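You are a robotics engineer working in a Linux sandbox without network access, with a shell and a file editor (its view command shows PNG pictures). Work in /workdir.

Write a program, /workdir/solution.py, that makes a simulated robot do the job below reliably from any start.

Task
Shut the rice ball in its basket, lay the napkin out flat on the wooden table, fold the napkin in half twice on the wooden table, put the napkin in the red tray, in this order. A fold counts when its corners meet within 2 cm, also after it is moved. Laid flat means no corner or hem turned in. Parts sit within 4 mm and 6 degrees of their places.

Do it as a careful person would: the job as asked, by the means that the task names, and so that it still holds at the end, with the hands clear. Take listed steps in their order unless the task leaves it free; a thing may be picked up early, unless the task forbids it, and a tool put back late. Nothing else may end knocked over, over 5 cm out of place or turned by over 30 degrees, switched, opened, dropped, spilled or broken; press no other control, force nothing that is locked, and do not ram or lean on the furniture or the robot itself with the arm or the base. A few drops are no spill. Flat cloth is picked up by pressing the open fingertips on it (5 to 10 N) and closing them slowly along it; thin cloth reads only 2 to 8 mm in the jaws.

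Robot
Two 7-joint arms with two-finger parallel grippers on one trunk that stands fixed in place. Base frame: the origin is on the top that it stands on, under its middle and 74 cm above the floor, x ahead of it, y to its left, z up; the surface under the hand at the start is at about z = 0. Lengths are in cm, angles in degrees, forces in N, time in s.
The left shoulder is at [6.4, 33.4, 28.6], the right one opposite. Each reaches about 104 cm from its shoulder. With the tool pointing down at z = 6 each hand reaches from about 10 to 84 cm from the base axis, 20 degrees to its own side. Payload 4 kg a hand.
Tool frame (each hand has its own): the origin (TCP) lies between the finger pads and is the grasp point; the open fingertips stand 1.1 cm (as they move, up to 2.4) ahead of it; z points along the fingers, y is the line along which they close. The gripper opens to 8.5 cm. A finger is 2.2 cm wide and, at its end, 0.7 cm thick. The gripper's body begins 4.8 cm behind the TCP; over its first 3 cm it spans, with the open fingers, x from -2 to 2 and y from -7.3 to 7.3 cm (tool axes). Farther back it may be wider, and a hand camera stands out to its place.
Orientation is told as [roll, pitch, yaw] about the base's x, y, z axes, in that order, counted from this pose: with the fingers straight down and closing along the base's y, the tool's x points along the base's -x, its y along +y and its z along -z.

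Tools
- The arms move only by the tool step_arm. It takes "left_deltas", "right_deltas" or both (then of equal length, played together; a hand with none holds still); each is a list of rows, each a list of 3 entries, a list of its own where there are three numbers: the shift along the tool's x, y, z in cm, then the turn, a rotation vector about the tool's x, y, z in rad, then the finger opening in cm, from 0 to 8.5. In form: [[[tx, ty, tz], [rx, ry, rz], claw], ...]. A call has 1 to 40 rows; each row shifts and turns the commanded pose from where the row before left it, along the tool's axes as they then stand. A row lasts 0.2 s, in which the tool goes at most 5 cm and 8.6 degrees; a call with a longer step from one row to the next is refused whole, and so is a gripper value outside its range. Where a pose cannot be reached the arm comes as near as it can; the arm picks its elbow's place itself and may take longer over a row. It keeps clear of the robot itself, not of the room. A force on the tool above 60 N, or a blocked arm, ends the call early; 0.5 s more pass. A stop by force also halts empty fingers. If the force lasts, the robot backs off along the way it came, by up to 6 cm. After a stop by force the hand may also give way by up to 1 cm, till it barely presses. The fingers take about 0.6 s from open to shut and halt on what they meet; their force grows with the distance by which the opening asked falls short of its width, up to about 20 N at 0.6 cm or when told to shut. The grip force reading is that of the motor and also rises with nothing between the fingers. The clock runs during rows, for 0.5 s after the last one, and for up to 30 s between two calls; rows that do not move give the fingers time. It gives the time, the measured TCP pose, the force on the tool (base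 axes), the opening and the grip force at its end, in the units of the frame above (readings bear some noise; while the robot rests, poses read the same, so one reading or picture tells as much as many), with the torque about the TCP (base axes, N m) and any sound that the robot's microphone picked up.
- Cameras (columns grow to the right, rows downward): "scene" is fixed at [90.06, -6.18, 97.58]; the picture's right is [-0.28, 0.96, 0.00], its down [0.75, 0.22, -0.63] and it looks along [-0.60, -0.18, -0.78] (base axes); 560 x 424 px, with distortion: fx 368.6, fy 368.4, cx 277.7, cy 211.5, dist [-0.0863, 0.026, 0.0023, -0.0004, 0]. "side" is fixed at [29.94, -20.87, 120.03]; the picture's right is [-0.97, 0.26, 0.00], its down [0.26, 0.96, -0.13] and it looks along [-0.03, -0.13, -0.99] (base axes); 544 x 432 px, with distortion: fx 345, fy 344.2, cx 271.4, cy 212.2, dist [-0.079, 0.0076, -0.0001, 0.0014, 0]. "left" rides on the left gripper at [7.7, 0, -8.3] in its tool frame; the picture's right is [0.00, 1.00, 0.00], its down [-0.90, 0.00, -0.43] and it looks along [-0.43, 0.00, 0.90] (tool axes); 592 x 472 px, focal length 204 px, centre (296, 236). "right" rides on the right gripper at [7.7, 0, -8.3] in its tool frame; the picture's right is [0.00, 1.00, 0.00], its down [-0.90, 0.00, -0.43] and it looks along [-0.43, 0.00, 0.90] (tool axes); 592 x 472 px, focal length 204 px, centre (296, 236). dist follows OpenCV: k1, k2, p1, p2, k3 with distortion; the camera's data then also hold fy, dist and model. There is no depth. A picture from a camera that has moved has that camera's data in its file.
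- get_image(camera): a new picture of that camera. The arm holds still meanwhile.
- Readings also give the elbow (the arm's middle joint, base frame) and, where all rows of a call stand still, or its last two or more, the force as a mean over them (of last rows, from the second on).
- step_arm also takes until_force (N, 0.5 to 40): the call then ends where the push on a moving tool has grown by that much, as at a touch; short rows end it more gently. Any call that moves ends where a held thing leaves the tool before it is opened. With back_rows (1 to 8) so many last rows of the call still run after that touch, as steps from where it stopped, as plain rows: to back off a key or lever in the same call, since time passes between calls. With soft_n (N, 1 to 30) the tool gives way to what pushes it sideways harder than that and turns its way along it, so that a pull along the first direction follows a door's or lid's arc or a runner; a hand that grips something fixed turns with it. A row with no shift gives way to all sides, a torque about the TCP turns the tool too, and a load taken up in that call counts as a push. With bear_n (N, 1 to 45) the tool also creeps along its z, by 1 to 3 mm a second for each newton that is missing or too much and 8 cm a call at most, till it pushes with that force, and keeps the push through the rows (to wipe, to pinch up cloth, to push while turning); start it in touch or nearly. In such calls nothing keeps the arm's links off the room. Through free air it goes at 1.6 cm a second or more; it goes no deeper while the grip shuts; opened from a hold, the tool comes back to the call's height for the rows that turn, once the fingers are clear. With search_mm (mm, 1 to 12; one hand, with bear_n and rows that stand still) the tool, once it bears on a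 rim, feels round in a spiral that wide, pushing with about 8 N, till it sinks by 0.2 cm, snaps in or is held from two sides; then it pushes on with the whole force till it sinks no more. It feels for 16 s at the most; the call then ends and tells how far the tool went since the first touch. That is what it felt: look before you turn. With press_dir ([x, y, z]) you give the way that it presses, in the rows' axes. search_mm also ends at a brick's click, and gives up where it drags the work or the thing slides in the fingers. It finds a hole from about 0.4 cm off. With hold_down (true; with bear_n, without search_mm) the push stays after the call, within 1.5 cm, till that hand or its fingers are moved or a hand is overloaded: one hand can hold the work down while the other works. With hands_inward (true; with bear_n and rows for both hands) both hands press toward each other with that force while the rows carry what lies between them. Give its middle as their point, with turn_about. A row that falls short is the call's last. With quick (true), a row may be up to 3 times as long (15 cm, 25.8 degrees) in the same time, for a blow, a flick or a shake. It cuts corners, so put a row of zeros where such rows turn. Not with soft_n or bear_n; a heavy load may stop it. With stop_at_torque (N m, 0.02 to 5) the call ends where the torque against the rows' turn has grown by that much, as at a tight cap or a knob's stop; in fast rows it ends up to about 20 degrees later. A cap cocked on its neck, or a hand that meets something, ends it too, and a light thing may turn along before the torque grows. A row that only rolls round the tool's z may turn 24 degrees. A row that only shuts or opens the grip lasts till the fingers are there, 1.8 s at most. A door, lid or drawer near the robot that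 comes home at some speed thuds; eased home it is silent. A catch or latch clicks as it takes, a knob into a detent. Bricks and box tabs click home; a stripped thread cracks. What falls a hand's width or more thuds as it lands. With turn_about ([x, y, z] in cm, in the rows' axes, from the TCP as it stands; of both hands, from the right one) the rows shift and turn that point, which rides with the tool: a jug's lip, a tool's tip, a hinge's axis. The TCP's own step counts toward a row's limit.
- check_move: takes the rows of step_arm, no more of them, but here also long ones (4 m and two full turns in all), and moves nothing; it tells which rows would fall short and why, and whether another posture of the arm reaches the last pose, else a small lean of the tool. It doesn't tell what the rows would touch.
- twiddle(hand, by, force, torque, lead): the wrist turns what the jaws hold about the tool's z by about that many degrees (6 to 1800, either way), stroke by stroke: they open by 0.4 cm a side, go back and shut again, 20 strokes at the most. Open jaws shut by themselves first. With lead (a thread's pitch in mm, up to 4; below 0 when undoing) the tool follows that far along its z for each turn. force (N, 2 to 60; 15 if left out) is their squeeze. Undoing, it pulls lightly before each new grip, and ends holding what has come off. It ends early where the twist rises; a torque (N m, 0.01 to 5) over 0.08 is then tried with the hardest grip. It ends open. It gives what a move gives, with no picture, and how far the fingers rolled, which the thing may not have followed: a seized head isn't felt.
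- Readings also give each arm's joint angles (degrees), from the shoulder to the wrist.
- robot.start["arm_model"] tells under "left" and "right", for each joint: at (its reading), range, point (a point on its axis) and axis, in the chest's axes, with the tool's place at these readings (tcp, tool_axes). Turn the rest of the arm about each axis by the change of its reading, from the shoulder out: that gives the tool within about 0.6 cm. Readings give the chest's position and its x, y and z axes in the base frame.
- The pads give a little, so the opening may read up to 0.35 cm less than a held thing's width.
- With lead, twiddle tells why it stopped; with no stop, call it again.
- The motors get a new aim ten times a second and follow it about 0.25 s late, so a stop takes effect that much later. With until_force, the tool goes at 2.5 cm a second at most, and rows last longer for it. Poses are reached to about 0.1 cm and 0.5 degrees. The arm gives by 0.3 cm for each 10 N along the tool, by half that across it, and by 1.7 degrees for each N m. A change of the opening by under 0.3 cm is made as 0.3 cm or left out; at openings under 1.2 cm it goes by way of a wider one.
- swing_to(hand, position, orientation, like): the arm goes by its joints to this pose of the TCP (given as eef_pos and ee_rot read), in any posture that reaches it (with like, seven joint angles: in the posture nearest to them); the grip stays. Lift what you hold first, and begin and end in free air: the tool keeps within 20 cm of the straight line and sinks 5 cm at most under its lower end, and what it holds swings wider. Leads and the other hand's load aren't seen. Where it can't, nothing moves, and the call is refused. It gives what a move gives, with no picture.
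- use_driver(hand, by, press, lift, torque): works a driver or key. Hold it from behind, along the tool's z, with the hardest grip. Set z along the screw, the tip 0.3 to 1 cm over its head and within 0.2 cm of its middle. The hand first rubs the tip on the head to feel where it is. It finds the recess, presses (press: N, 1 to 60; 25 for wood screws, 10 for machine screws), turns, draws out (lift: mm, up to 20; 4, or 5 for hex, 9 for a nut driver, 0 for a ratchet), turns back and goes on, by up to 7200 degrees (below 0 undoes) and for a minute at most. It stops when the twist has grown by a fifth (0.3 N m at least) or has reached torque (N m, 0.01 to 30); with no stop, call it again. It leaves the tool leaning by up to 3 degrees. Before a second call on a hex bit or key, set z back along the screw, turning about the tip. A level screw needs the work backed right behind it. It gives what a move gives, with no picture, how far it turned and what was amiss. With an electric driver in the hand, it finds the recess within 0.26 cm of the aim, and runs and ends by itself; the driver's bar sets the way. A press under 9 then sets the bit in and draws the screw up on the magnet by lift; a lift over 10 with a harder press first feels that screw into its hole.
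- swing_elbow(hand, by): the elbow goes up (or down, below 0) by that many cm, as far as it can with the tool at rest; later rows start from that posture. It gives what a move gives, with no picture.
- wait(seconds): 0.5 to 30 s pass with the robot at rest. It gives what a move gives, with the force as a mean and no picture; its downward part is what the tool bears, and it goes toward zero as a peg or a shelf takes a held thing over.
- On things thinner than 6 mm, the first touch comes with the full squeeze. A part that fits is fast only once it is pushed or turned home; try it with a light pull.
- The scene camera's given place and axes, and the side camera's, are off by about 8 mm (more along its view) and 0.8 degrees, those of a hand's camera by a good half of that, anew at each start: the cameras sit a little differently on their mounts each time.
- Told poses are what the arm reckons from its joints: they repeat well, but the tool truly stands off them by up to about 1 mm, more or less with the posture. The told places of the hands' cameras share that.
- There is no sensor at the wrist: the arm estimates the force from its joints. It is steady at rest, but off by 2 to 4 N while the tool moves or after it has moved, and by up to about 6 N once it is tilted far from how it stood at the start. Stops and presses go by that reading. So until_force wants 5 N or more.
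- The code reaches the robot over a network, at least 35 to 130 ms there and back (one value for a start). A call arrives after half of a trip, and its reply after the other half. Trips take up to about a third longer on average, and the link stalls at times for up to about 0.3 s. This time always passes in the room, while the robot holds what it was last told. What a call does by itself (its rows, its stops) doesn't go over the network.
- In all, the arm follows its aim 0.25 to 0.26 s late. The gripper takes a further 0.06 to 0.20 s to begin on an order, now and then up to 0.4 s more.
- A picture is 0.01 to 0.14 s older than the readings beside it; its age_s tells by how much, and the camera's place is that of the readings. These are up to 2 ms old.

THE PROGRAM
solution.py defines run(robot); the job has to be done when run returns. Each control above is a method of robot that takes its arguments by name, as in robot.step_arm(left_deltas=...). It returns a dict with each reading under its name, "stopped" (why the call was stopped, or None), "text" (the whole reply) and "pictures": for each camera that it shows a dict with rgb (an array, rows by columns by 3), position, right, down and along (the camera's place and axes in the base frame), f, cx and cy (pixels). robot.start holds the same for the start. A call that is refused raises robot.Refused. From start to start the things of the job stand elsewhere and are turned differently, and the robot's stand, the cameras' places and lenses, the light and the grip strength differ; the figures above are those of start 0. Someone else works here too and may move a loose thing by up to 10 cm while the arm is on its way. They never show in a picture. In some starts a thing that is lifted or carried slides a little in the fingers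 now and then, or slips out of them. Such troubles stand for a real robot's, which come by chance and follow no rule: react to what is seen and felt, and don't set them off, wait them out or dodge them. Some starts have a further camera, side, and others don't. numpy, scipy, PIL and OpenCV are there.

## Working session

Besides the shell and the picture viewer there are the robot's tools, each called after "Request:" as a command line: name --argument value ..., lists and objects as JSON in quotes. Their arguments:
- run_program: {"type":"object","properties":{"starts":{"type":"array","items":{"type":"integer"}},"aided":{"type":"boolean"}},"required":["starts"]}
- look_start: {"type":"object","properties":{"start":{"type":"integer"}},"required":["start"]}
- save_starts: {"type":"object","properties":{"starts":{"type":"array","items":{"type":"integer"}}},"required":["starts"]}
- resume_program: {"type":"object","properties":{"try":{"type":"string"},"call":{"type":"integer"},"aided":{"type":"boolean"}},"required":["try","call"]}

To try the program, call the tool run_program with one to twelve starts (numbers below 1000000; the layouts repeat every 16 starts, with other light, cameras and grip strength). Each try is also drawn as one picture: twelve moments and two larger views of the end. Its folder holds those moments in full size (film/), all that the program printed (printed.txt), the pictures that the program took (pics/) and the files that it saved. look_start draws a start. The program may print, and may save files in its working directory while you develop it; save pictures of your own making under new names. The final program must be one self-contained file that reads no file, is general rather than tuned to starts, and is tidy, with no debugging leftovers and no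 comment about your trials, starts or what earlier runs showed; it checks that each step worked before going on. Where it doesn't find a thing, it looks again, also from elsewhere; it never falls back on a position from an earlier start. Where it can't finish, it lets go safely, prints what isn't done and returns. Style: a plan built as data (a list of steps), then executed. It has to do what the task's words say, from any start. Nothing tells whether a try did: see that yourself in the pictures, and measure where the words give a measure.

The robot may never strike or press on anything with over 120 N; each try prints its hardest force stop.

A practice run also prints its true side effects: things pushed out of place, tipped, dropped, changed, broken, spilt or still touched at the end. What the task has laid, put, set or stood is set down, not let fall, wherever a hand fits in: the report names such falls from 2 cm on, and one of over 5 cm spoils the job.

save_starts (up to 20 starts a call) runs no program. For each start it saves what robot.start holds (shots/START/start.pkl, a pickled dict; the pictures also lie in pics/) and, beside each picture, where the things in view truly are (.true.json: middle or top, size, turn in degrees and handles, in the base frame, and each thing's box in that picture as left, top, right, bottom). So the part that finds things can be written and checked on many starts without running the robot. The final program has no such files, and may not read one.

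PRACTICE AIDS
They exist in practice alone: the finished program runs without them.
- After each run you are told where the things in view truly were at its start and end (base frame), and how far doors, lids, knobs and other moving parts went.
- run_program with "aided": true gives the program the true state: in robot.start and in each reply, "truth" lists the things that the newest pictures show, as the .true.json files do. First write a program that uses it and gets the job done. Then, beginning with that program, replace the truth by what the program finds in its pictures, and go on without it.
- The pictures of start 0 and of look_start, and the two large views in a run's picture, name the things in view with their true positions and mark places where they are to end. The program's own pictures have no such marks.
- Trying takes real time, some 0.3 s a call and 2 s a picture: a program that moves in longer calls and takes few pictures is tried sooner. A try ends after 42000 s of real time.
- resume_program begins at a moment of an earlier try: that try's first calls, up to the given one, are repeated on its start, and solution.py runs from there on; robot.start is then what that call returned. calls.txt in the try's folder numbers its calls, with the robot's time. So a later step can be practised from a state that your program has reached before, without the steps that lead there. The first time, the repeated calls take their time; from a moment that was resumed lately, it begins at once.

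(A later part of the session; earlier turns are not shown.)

View /workdir/v/a.png

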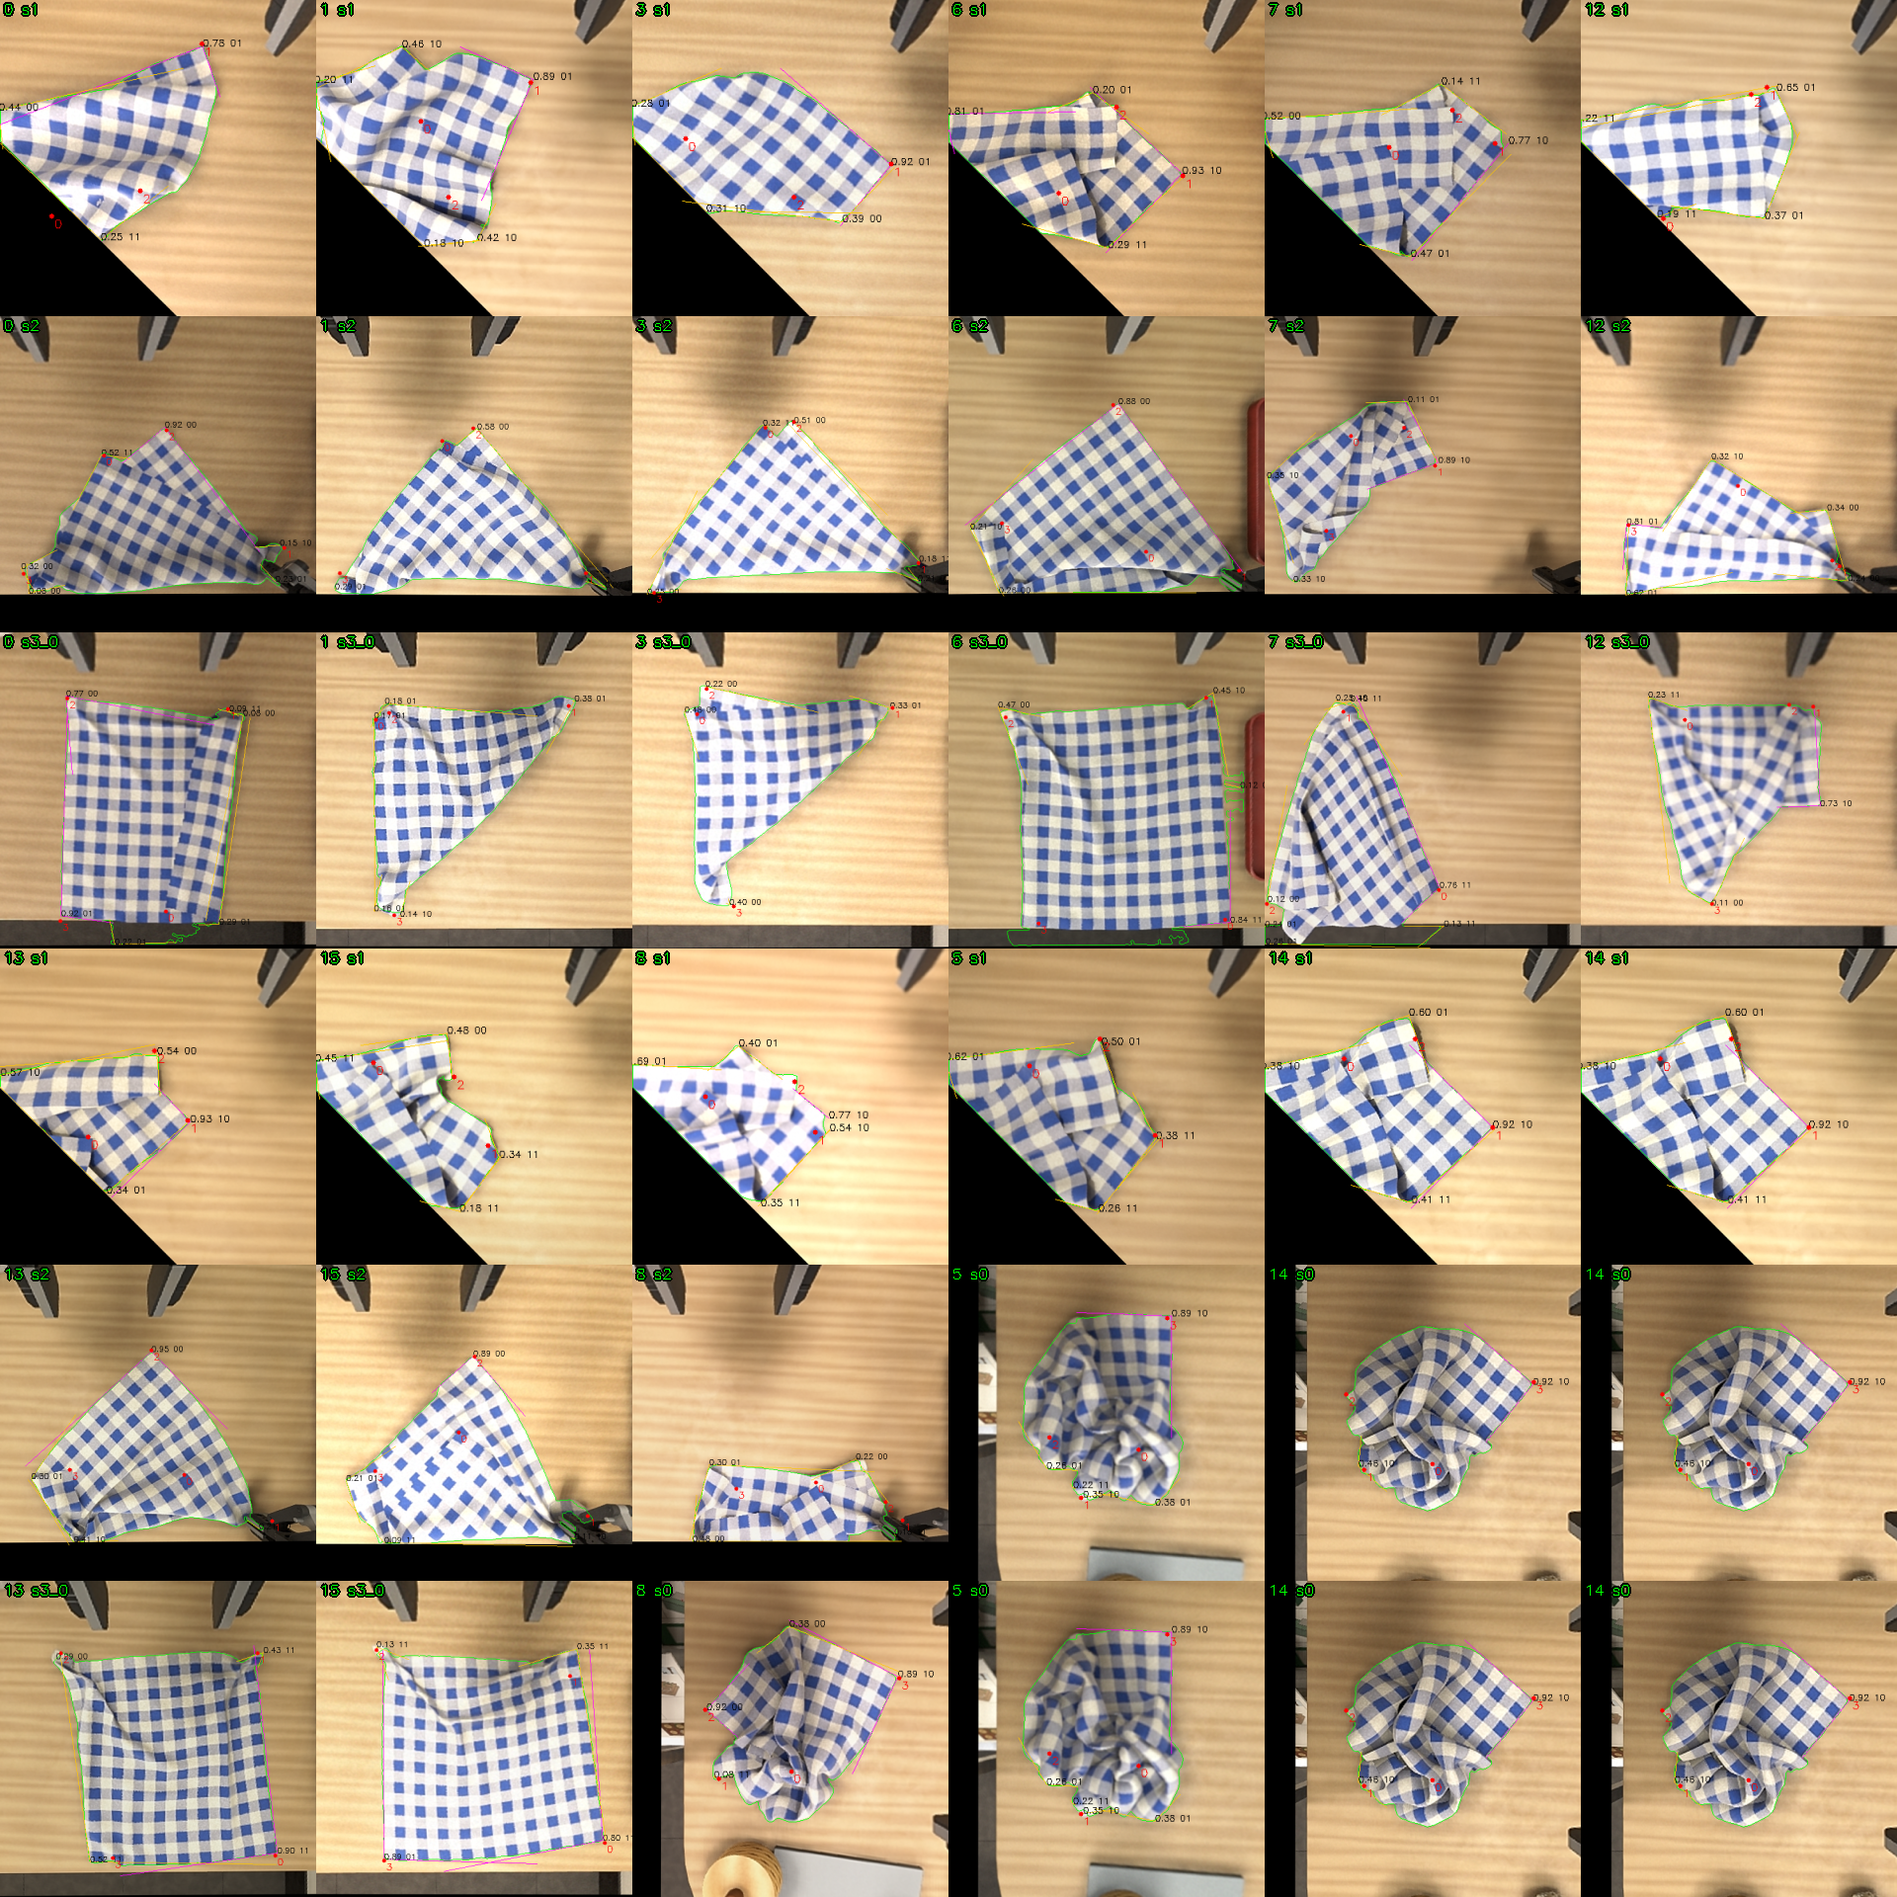

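```bash
cd /workdir && ls -la . src dev runs
```

```text
.:
total 76
drwxr-xr-x  9 agent agent  4096 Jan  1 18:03 .
drwxr-xr-x 22 root  root   4096 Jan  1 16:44 ..
drwxr-xr-x  2 agent agent  4096 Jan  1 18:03 dev
-rw-r--r--  1 agent agent   703 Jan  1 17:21 mont.py
drwxr-xr-x  2 agent agent  4096 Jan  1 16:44 pics
drwxr-xr-x 29 agent agent  4096 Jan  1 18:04 runs
drwxr-xr-x 22 agent agent  4096 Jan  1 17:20 shots
-rw-r--r--  1 agent agent 27178 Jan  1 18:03 solution.py
drwxr-xr-x  2 agent agent  4096 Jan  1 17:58 src
drwxr-xr-x  3 agent agent  4096 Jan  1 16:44 start0
-rw-r--r--  1 agent agent   746 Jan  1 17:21 summ.py
drwxr-xr-x  2 agent agent  4096 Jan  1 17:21 v

dev:
total 76
drwxr-xr-x 2 agent agent 4096 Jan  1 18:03 .
drwxr-xr-x 9 agent agent 4096 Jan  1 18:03 ..
-rw-r--r-- 1 agent agent 1288 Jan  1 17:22 e1.py
-rw-r--r-- 1 agent agent  845 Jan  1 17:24 e2.py
-rw-r--r-- 1 agent agent 1460 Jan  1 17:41 e3.py
-rw-r--r-- 1 agent agent 2675 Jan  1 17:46 e4.py
-rw-r--r-- 1 agent agent 1337 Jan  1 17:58 e5.py
-rw-r--r-- 1 agent agent 2070 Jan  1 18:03 e6.py
-rw-r--r-- 1 agent agent 2529 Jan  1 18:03 hooks.py
-rw-r--r-- 1 agent agent 7300 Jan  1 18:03 k0.py
-rwxr-xr-x 1 agent agent  146 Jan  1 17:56 lg.sh
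-rwxr-xr-x 1 agent agent  708 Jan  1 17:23 pm.py
-rw-r--r-- 1 agent agent  591 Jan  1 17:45 t1.py
-rw-r--r-- 1 agent agent  790 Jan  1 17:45 t2.py
-rw-r--r-- 1 agent agent 5167 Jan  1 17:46 vis0.py
-rw-r--r-- 1 agent agent 7150 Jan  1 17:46 x0.py

runs:
total 116
drwxr-xr-x 29 agent agent 4096 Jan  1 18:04 .
drwxr-xr-x  9 agent agent 4096 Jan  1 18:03 ..
drwxr-xr-x  4 agent agent 4096 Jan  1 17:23 002_start0
drwxr-xr-x  4 agent agent 4096 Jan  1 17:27 003_start0
drwxr-xr-x  4 agent agent 4096 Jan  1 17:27 003_start1
drwxr-xr-x  4 agent agent 4096 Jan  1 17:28 003_start2
drwxr-xr-x  4 agent agent 4096 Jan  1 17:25 003_start3
drwxr-xr-x  4 agent agent 4096 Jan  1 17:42 004_start0
drwxr-xr-x  4 agent agent 4096 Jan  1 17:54 005_start0
drwxr-xr-x  4 agent agent 4096 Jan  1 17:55 005_start1
drwxr-xr-x  4 agent agent 4096 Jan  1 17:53 005_start10
drwxr-xr-x  4 agent agent 4096 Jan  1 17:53 005_start3
drwxr-xr-x  4 agent agent 4096 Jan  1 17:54 005_start5
drwxr-xr-x  4 agent agent 4096 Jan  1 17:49 005_start6
drwxr-xr-x  4 agent agent 4096 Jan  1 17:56 005_start7
drwxr-xr-x  4 agent agent 4096 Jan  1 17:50 005_start8
drwxr-xr-x  4 agent agent 4096 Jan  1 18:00 006_start0
drwxr-xr-x  4 agent agent 4096 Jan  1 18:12 007_start0
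drwxr-xr-x  4 agent agent 4096 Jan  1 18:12 007_start1
drwxr-xr-x  4 agent agent 4096 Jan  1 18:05 007_start10
drwxr-xr-x  4 agent agent 4096 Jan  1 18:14 007_start12
drwxr-xr-x  4 agent agent 4096 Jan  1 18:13 007_start13
drwxr-xr-x  4 agent agent 4096 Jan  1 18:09 007_start14
drwxr-xr-x  4 agent agent 4096 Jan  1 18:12 007_start15
drwxr-xr-x  4 agent agent 4096 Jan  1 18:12 007_start3
drwxr-xr-x  4 agent agent 4096 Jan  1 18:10 007_start5
drwxr-xr-x  4 agent agent 4096 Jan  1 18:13 007_start6
drwxr-xr-x  4 agent agent 4096 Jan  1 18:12 007_start7
drwxr-xr-x  4 agent agent 4096 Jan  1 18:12 007_start8

src:
total 20
drwxr-xr-x 2 agent agent 4096 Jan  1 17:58 .
drwxr-xr-x 9 agent agent 4096 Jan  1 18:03 ..
-rw-r--r-- 1 agent agent 2267 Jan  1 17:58 10_geometry.py
-rw-r--r-- 1 agent agent 7845 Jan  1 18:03 20_rig.py
```

```bash
cd /workdir && cat src/10_geometry.py src/20_rig.py
```

```text
from collections import namedtuple

import cv2
import numpy as np
from scipy.ndimage import gaussian_filter1d
from scipy.optimize import least_squares
from scipy.spatial.transform import Rotation

# ---------------------------------------------------------------- geometry

HANDS = ("left", "right")
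TOOL_DOWN = np.diag([-1.0, 1.0, -1.0])
CAMERA_ON_TOOL = np.array([7.7, 0.0, -8.3])
WRIST_TO_TCP = 31.0
SHUT_TIP = 2.45          # how far the shut fingertips stand ahead of the TCP
FINGER_WIDTH = 2.2


class Failed(Exception):
    """A step cannot be finished."""


def unit(v):
    v = np.asarray(v, float)
    return v / (np.linalg.norm(v) + 1e-12)


def dist(a, b):
    return float(np.linalg.norm(np.asarray(a, float) - np.asarray(b, float)))


def heading(v):
    return float(np.degrees(np.arctan2(v[1], v[0])))


def toward(degrees):
    return np.array([np.cos(np.radians(degrees)), np.sin(np.radians(degrees))])


def left_of(v):
    return np.array([-v[1], v[0]])


def cross(a, b):
    return a[..., 0] * b[..., 1] - a[..., 1] * b[..., 0]


def wrap(angle, period=360.0):
    return (angle + period / 2) % period - period / 2


class Pose(namedtuple("Pose", "p yaw lean")):
    """TCP place, heading, and the fingers' lean as a level vector in degrees."""

    @property
    def axes(self):
        tip = Rotation.from_rotvec([self.lean[1], -self.lean[0], 0.0], degrees=True)
        return (tip * Rotation.from_euler("z", self.yaw, degrees=True)).as_matrix() @ TOOL_DOWN

    @property
    def camera(self):
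        return self.p + self.axes @ CAMERA_ON_TOOL

    @property
    def tips(self):
        return self.p + self.axes[:, 2] * SHUT_TIP

    def shifted(self, xy=(0.0, 0.0), z=0.0):
        return self._replace(p=self.p + np.r_[xy, z])

    def at_height(self, z):
        return self._replace(p=np.r_[self.p[:2], z])


def pose(xy, z, yaw, lean=(0.0, 0.0)):
    return Pose(np.r_[np.asarray(xy, float)[:2], z], float(yaw), np.asarray(lean, float))


def tip_pose(xy, height, yaw, lean=(0.0, 0.0)):
    """The pose that has the shut fingertips over xy, that high above the table."""
    at = pose(xy, height, yaw, lean)
    edge = FINGER_WIDTH / 2 * abs(at.axes[2, 0])
    return at._replace(p=at.p - at.axes[:, 2] * SHUT_TIP + [0.0, 0.0, edge])


# ---------------------------------------------------------------- the arms

class Arm:
    """Kinematics of one arm, from the model that the robot reports."""

    def __init__(self, start, hand):
        model = start["arm_model"][hand]
        origin, frame = np.array(start["chest position"]), np.array(start["chest axes"])
        self.zero = np.array(model["at"], float)
        self.points = origin + np.array(model["point"]) @ frame
        self.axes = np.array([unit(a) for a in np.array(model["axis"]) @ frame])
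        self.tcp = origin + np.array(model["tcp"]) @ frame
        self.tool = (np.array(model["tool_axes"]) @ frame).T
        self.base = self.points[0, :2]
        self.shoulder = np.r_[self.base, self.points[1, 2]]

    def forward(self, joints):
        turn, shift = np.eye(3), np.zeros(3)
        steps = Rotation.from_rotvec(self.axes * (joints - self.zero)[:, None], degrees=True)
        for step, point in zip(steps.as_matrix(), self.points):
            shift = shift + turn @ (point - step @ point)
            turn = turn @ step
        return turn @ self.tcp + shift, turn @ self.tool

    def bearing(self, p):
        return heading(np.asarray(p)[:2] - self.base)

    def unwind(self, at):
        """The same pose, its heading counted within the range of the last joint."""
        bearing = self.bearing(at.p - at.axes[:, 2] * WRIST_TO_TCP)
        return at._replace(yaw=bearing + (at.yaw - bearing) % 360.0)

    def wrist_room(self, at):
        """Degrees left before the last joint's stop; the heading is taken as it is counted."""
        bearing = self.bearing(at.p - at.axes[:, 2] * WRIST_TO_TCP)
        return 175.0 - abs(at.yaw - bearing - 180.0)

    def stretch(self, at):
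        return dist(at.p - at.axes[:, 2] * WRIST_TO_TCP, self.shoulder)

    def upright_posture(self, at):
        """Joint angles for a pose with the elbow straight above the line to the hand."""
        at = self.unwind(at)
        sense = self.axes[0, 2]
        bearing = self.bearing(at.p)
        guess = [sense * bearing, 25.0, 95.0, 0.0, 60.0, sense * (at.yaw - bearing - 180.0)]
        goal = at.axes

        def miss(free):
            p, axes = self.forward(np.insert(free, 2, 0.0))
            return np.r_[p - at.p, 20.0 * Rotation.from_matrix(axes @ goal.T).as_rotvec()]

        return np.insert(least_squares(miss, guess, max_nfev=30).x, 2, 0.0)


class Rig:
    """Moves the hands through poses in the base frame and keeps the last readings."""

    def __init__(self, robot):
        self.robot = robot
        self.state = robot.start
        self.arms = {h: Arm(robot.start, h) for h in HANDS}
        self.asked = {h: min(8.5, self.gap(h)) if self.gap(h) > 1.0 else 0.0 for h in HANDS}

    def gap(self, hand):
        return self.state[hand + "_finger_gap"]

    def force(self, hand):
        return np.array(self.state.get(hand + "_mean force", self.state[hand + "_force"]))

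    def pose(self, hand):
        turn = Rotation.from_euler("xyz", self.state[hand + "_ee_rot"], degrees=True)
        down = turn.apply([0.0, 0.0, -1.0])
        lean = unit(down[:2]) * np.degrees(np.arccos(np.clip(-down[2], -1.0, 1.0)))
        level = Rotation.from_rotvec([lean[1], -lean[0], 0.0], degrees=True).inv() * turn
        at = Pose(np.array(self.state[hand + "_eef_pos"], float), heading(level.apply([1, 0, 0])), lean)
        arm = self.arms[hand]
        counted = arm.bearing(at.p) + 180.0 + arm.axes[0, 2] * self.state[hand + "_joint angles"][6]
        return at._replace(yaw=counted + wrap(at.yaw - counted))

    def picture(self, camera):
        return self.robot.get_image(camera=camera)["pictures"][camera]

    def wait(self, seconds):
        self.state = self.robot.wait(seconds=seconds)

    def play(self, rows, **options):
        """Runs rows for one or both hands; tells whether they ran without a stop."""
        count = len(next(iter(rows.values())))
        for i in range(0, count, 40):
            part = {h + "_deltas": r[i:i + 40] for h, r in rows.items()}
            self.state = self.robot.step_arm(**part, **options)
            if self.state["stopped"]:
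                return False
        return True

    def fingers(self, hands, gaps, **options):
        """Steps the fingers through the given openings with the hands at rest."""
        for hand in hands:
            self.asked[hand] = float(gaps[-1])
        rows = [[[0.0] * 3, [0.0] * 3, float(g)] for g in gaps]
        return self.play({h: rows for h in hands}, **options)

    def rows(self, ways, speed):
        """Rows along waypoints, in step for all hands given and eased at both ends."""
        knots = {h: np.array([np.r_[w.p, w.yaw, w.lean] for w in [self.pose(h)] + list(way)])
                 for h, way in ways.items()}
        legs = 1e-3
        for k in knots.values():
            d = np.diff(k, axis=0)
            shift = np.linalg.norm(d[:, :3], axis=1) / speed
            turn = np.linalg.norm(d[:, 3:], axis=1) / 8.0
            legs = np.maximum(legs, np.maximum(shift, turn))
        marks = np.r_[0.0, np.cumsum(legs)]
        count = 1
        while True:
            pace = np.minimum(np.minimum(np.arange(count), np.arange(count)[::-1]) + 1, 3) / 3.0
            if pace.sum() >= marks[-1]:
                break
            count += 1
        along = np.r_[0.0, np.cumsum(pace)] / pace.sum() * marks[-1]
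        rows = {}
        for hand, k in knots.items():
            line = np.array([np.interp(along, marks, column) for column in k.T]).T
            poses = [Pose(v[:3], v[3], v[4:]) for v in line]
            rows[hand] = [[(a.axes.T @ (b.p - a.p)).tolist(),
                           Rotation.from_matrix(a.axes.T @ b.axes).as_rotvec().tolist(),
                           self.asked[hand]] for a, b in zip(poses, poses[1:])]
        return rows

    def arrived(self, hand, goal):
        now = self.pose(hand)
        return dist(now.p, goal.p) < 1.0 and np.trace(now.axes.T @ goal.axes) > 2.99

    def sweep(self, ways, speed=4.0, gap=None, **options):
        """Moves through waypoints (speed in cm a row); tells whether the hands arrived."""
        if gap is not None:
            self.asked.update({h: float(gap) for h in ways})
        self.play(self.rows(ways, speed), **options)
        return all(self.arrived(h, way[-1]) for h, way in ways.items())

    def go(self, hand, *way, **options):
        return self.sweep({hand: way}, **options)

    def elbow_sag(self, hand):
        """How far the elbow stands off the upright plane through shoulder and wrist."""
        arm, now = self.arms[hand], self.pose(hand)
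        out = unit((now.p - now.axes[:, 2] * WRIST_TO_TCP)[:2] - arm.base)
        return abs(cross(out, np.array(self.state[hand + "_elbow"][:2]) - arm.base))

    def raise_elbow(self, hand):
        if self.elbow_sag(hand) > 9.0:
            self.state = self.robot.swing_elbow(hand=hand, by=20.0)

    def travel(self, hand, goal, gap=None, over=14.0):
        """Takes an empty hand to a pose through free air, with its elbow upright."""
        arm, now = self.arms[hand], self.pose(hand)
        goal = arm.unwind(goal)
        top = goal.at_height(max(goal.p[2], over))
        way = [now.at_height(over)] if now.p[2] < over - 1.0 else []
        if abs(top.yaw - now.yaw) > 100.0 or self.elbow_sag(hand) > 12.0:
            if way:
                self.go(hand, *way)
            way = []
            turn = Rotation.from_matrix(top.axes @ TOOL_DOWN).as_euler("xyz", degrees=True)
            try:
                self.state = self.robot.swing_to(hand=hand, position=top.p.tolist(), orientation=turn.tolist(),
                                                 like=arm.upright_posture(top).tolist())
            except self.robot.Refused:
                pass
        return self.go(hand, *way, top, goal, speed=4.8, gap=gap)
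```

```bash
cd /workdir && cat dev/vis0.py dev/hooks.py
```

```text
def cam_axes(pic):
    return np.array([pic['right'],pic['down'],pic['along']],float)
def project(pic,P):
    q=(np.asarray(P,float)-pic['position'])@cam_axes(pic).T
    z=np.maximum(q[...,2],1e-3); x=q[...,0]/z; y=q[...,1]/z
    if 'dist' in pic:
        k1,k2,p1,p2,k3=pic['dist']; r2=np.minimum(x*x+y*y,2.0); k=1+r2*(k1+r2*(k2+r2*k3))
        x,y=x*k+2*p1*x*y+p2*(r2+2*x*x),y*k+p1*(r2+2*y*y)+2*p2*x*y
    return np.stack([pic['f']*x+pic['cx'],pic.get('fy',pic['f'])*y+pic['cy']],-1)
class Top:
    def __init__(s,pic,centre,half,z=0.1,res=0.1):
        s.res=res; n=int(2*half/res); s.o=np.array(centre[:2],float)-half
        i,j=np.mgrid[0:n,0:n]
        uv=project(pic,np.stack([s.o[0]+i*res,s.o[1]+j*res,np.full(i.shape,z)],-1)).astype(np.float32)
        s.rgb=cv2.remap(pic['rgb'],uv[...,0],uv[...,1],cv2.INTER_CUBIC)
        h,w=pic['rgb'].shape[:2]
        s.seen=(uv[...,0]>0)&(uv[...,0]<w-1)&(uv[...,1]>0)&(uv[...,1]<h-1)
    def xy(s,px): return s.o+np.asarray(px,float)[...,::-1]*s.res
    def px(s,xy): return ((np.asarray(xy,float)[...,:2]-s.o)/s.res)[...,::-1]
def disc(r): return cv2.getStructuringElement(cv2.MORPH_ELLIPSE,(2*int(r)+1,)*2)
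def cloth_mask(t):
    f=cv2.GaussianBlur(t.rgb.astype(np.float32),(0,0),1.0)+6
    warm=np.log(f[...,0]/f[...,2]); lum=f.mean(-1)
    ok=t.seen&(lum>45)
    wood=np.percentile(warm[ok],70)
    blue=t.seen&(warm<wood-0.95)&(f[...,2]>50)
    blue=cv2.morphologyEx(blue.astype(np.uint8),cv2.MORPH_OPEN,disc(0.2/t.res))
    if not blue.any(): return np.zeros_like(blue)
    near=cv2.distanceTransform(1-blue,cv2.DIST_L2,5)*t.res
    ring=ok&(near>5)&(near<9)&(warm>wood-0.3)
    core=cv2.morphologyEx(blue,cv2.MORPH_CLOSE,disc(3/t.res))>0
    white=np.percentile(warm[core&t.seen],85)
    w=cv2.blur(ring.astype(np.float32),(201,201)); local=(cv2.blur(warm*ring,(201,201))+1e-3*wood)/(w+1e-3)
    m=(t.seen&(warm<(white+local)/2)&(near<5)&((lum>55)|core)).astype(np.uint8)
    m=cv2.morphologyEx(m,cv2.MORPH_OPEN,disc(0.2/t.res))
    n,lab=cv2.connectedComponents(m)
    k=np.argmax(np.bincount(lab[blue>0],minlength=n)[1:])+1
    c=max(cv2.findContours((lab==k).astype(np.uint8),cv2.RETR_EXTERNAL,cv2.CHAIN_APPROX_NONE)[0],key=len)
    m[:]=0; cv2.drawContours(m,[c],-1,1,-1)
    t.warm=warm; t.white=white; t.wood=wood
    return m
CHECK=1.72
def outline(t,m,step=0.1):
    c=max(cv2.findContours(m,cv2.RETR_EXTERNAL,cv2.CHAIN_APPROX_NONE)[0],key=len)[:,0].astype(float)
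    p=t.xy(c)
    if np.sum(p[:,0]*np.roll(p[:,1],-1)-p[:,1]*np.roll(p[:,0],-1))<0: p=p[::-1]
    from scipy.ndimage import gaussian_filter1d
    p=gaussian_filter1d(p,1.5,axis=0,mode='wrap'); p=np.vstack([p,p[:1]])
    s=np.r_[0,np.cumsum(np.linalg.norm(np.diff(p,axis=0),axis=1))]; u=np.arange(0,s[-1],step)
    return np.c_[np.interp(u,s,p[:,0]),np.interp(u,s,p[:,1])]
def line_fit(p):
    c=p.mean(0); _,sv,vt=np.linalg.svd(p-c,full_matrices=False); d=vt[0]
    return c,(d if d@(p[-1]-p[0])>0 else -d),sv[1]/np.sqrt(len(p))
def cross(a,b): return a[...,0]*b[...,1]-a[...,1]*b[...,0]
def sample(t,img,P):
    q=t.px(P).astype(np.float32); return cv2.remap(img,q[...,0],q[...,1],cv2.INTER_LINEAR)
def weave_match(t,tip,u,v,size=5.1):
    g=np.arange(0.3,size,0.2); a,b=np.meshgrid(g,g,indexing='ij')
    s=-sample(t,t.warm,tip+a[...,None]*u+b[...,None]*v); s=s-s.mean(); s/=np.linalg.norm(s)+1e-9
    best=(-1,None)
    for i in (0,1):
        for j in (0,1):
            p=(a//CHECK+i)%2; q=(b//CHECK+j)%2; w=0.25*(p+q)+0.5*p*q
            w=w-w.mean(); best=max(best,(float((w*s).sum()/np.linalg.norm(w)),(i,j)))
    return best
def corners(t,m):
    p=outline(t,m); n=len(p); out=[]
    f=np.roll(p,-25,0)-p; b=p-np.roll(p,25,0); turn=np.degrees(np.arctan2(cross(b,f),(b*f).sum(1)))
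    for i in range(n):
        if turn[i]<45 or turn[i]<turn[(i+np.arange(-15,16))%n].max(): continue
        c1,u,r1=line_fit(p[(i+np.arange(6,50))%n]); c2,v,r2=line_fit(p[(i-np.arange(6,50))%n])
        ang=np.degrees(np.arctan2(cross(u,v),u@v))
        if not 25<ang<140: continue
        tip=c1+u*cross(c2-c1,v)/cross(u,v)
        if np.linalg.norm(tip-p[i])>1.0: tip=p[i]
        sc,kind=weave_match(t,tip,u,v)
        run=[]
        for sgn,d in ((1,u),(-1,v)):
            q=p[(i+sgn*np.arange(5,340))%n]-tip; off=np.abs(cross(q,d))>0.35+0.06*(q@d)
            run.append(float((q@d)[np.argmax(off)-1]) if off[5:].any() and not off[0] else (33. if not off.any() else 0.))
        out.append(dict(tip=tip,u=u,v=v,angle=ang,score=sc,kind=kind,run=run,rough=max(r1,r2)))
    return sorted(out,key=lambda c:-c['score'])
def draw(t,m,cs,extra=()):
    im=t.rgb[...,::-1].copy()
    cv2.drawContours(im,cv2.findContours(m,cv2.RETR_EXTERNAL,cv2.CHAIN_APPROX_NONE)[0],-1,(0,255,0),1)
    I=lambda p:tuple(int(x) for x in t.px(p).round())
    for c in cs:
        col=(255,0,255) if c['score']>0.7 else (0,200,255)
        for d,r in zip((c['u'],c['v']),c['run']): cv2.line(im,I(c['tip']),I(c['tip']+d*r),col,1)
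        cv2.putText(im,'%.2f %d%d'%(c['score'],*c['kind']),I(c['tip']),0,.4,(0,0,0),1)
    for i,c in enumerate(extra): cv2.circle(im,I(c),3,(0,0,255),-1); cv2.putText(im,str(i),I(np.array(c[:2])+[1.5,.3]),0,.5,(0,0,255),1)
    return im


# ---- dev overlay
import time as _time, json as _json, builtins as _b
_LOG=open('log.txt','a')
def log(*a):
    _LOG.write(' '.join(str(np.round(x,1).tolist()) if isinstance(x,np.ndarray) else ('%.2f'%x if isinstance(x,float) else str(x)) for x in a).replace(', ',',')+'\n'); _LOG.flush()
TRUTH={}
class Spy:
    def __init__(s,r):
        s.r=r; s.Refused=r.Refused; s.start=r.start; s.n=0; s.t0=_time.time(); s.keep(r.start)
    def keep(s,o):
        for x in o.get('truth') or []: TRUTH[x['name']]=x
    def __getattr__(s,name):
        f=getattr(s.r,name)
        def call(**kw):
            s.n+=1
            try: o=f(**kw)
            except s.Refused as e:
                log('#%d'%s.n,name,'REFUSED',str(e)[:200]); raise
            s.keep(o)
            if name=='get_image':
                p=o['pictures'][kw['camera']]
                cv2.imwrite('p%03d_%s.png'%(s.n,kw['camera']),p['rgb'][...,::-1])
                _json.dump({'cam':{k:(v.tolist() if isinstance(v,np.ndarray) else v) for k,v in p.items() if k!='rgb'},'truth':TRUTH,'state':{k:v for k,v in getattr(s,'last',s.start).items() if k.startswith(('left_','right_'))}},open('p%03d_%s.json'%(s.n,kw['camera']),'w'))
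                log('#%d'%s.n,'pic',kw['camera'])
            elif name!='check_move':
                s.last=o
                hs=[h for h in HANDS if h+'_deltas' in kw or kw.get('hand')==h]
                extra=[l for l in o['text'].split('\n') if not l.startswith(('left_','right_','chest','time_s','left joints','right joints'))]
                log('#%d t=%.1f %s'%(s.n,o['time_s'],name[:5]),*['%s %s %s g%.2f/%.0f F%s el%s j7=%.0f'%(h[0].upper(),np.round(o[h+'_eef_pos'],1).tolist(),np.round(o[h+'_ee_rot']).astype(int).tolist(),o[h+'_finger_gap'],o[h+'_grasp_force'],np.round(o[h+'_force']).astype(int).tolist(),np.round(o[h+'_elbow']).astype(int).tolist(),o[h+'_joint angles'][6]) for h in hs],'!! '+' / '.join(extra)[:260] if extra else '')
            return o
        return call
def nap(tag=''):
    n=TRUTH.get('napkin')
    if n: log('   NAP',tag,n['own_corners'],n['lies_open'],'top',n['top_z'])
def own(): return np.array(TRUTH['napkin']['own_corners'],float)
LAY=[[42.8, -52.2], [45.5, -45.8], [43.6, -55.7], [45.6, -49.8], [45.1, -48.1], [50.1, -52.0], [46.8, -57.5], [46.9, -50.3], [43.1, -49.0], [47.6, -50.3], [46.6, -53.7], [43.1, -51.7], [50.1, -47.3], [44.1, -49.5], [44.6, -47.0], [50.4, -50.7]]
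def layout():
    return int(np.argmin(np.linalg.norm(np.array(LAY)-TRUTH['rice basket']['centre'][:2],axis=1)))
```

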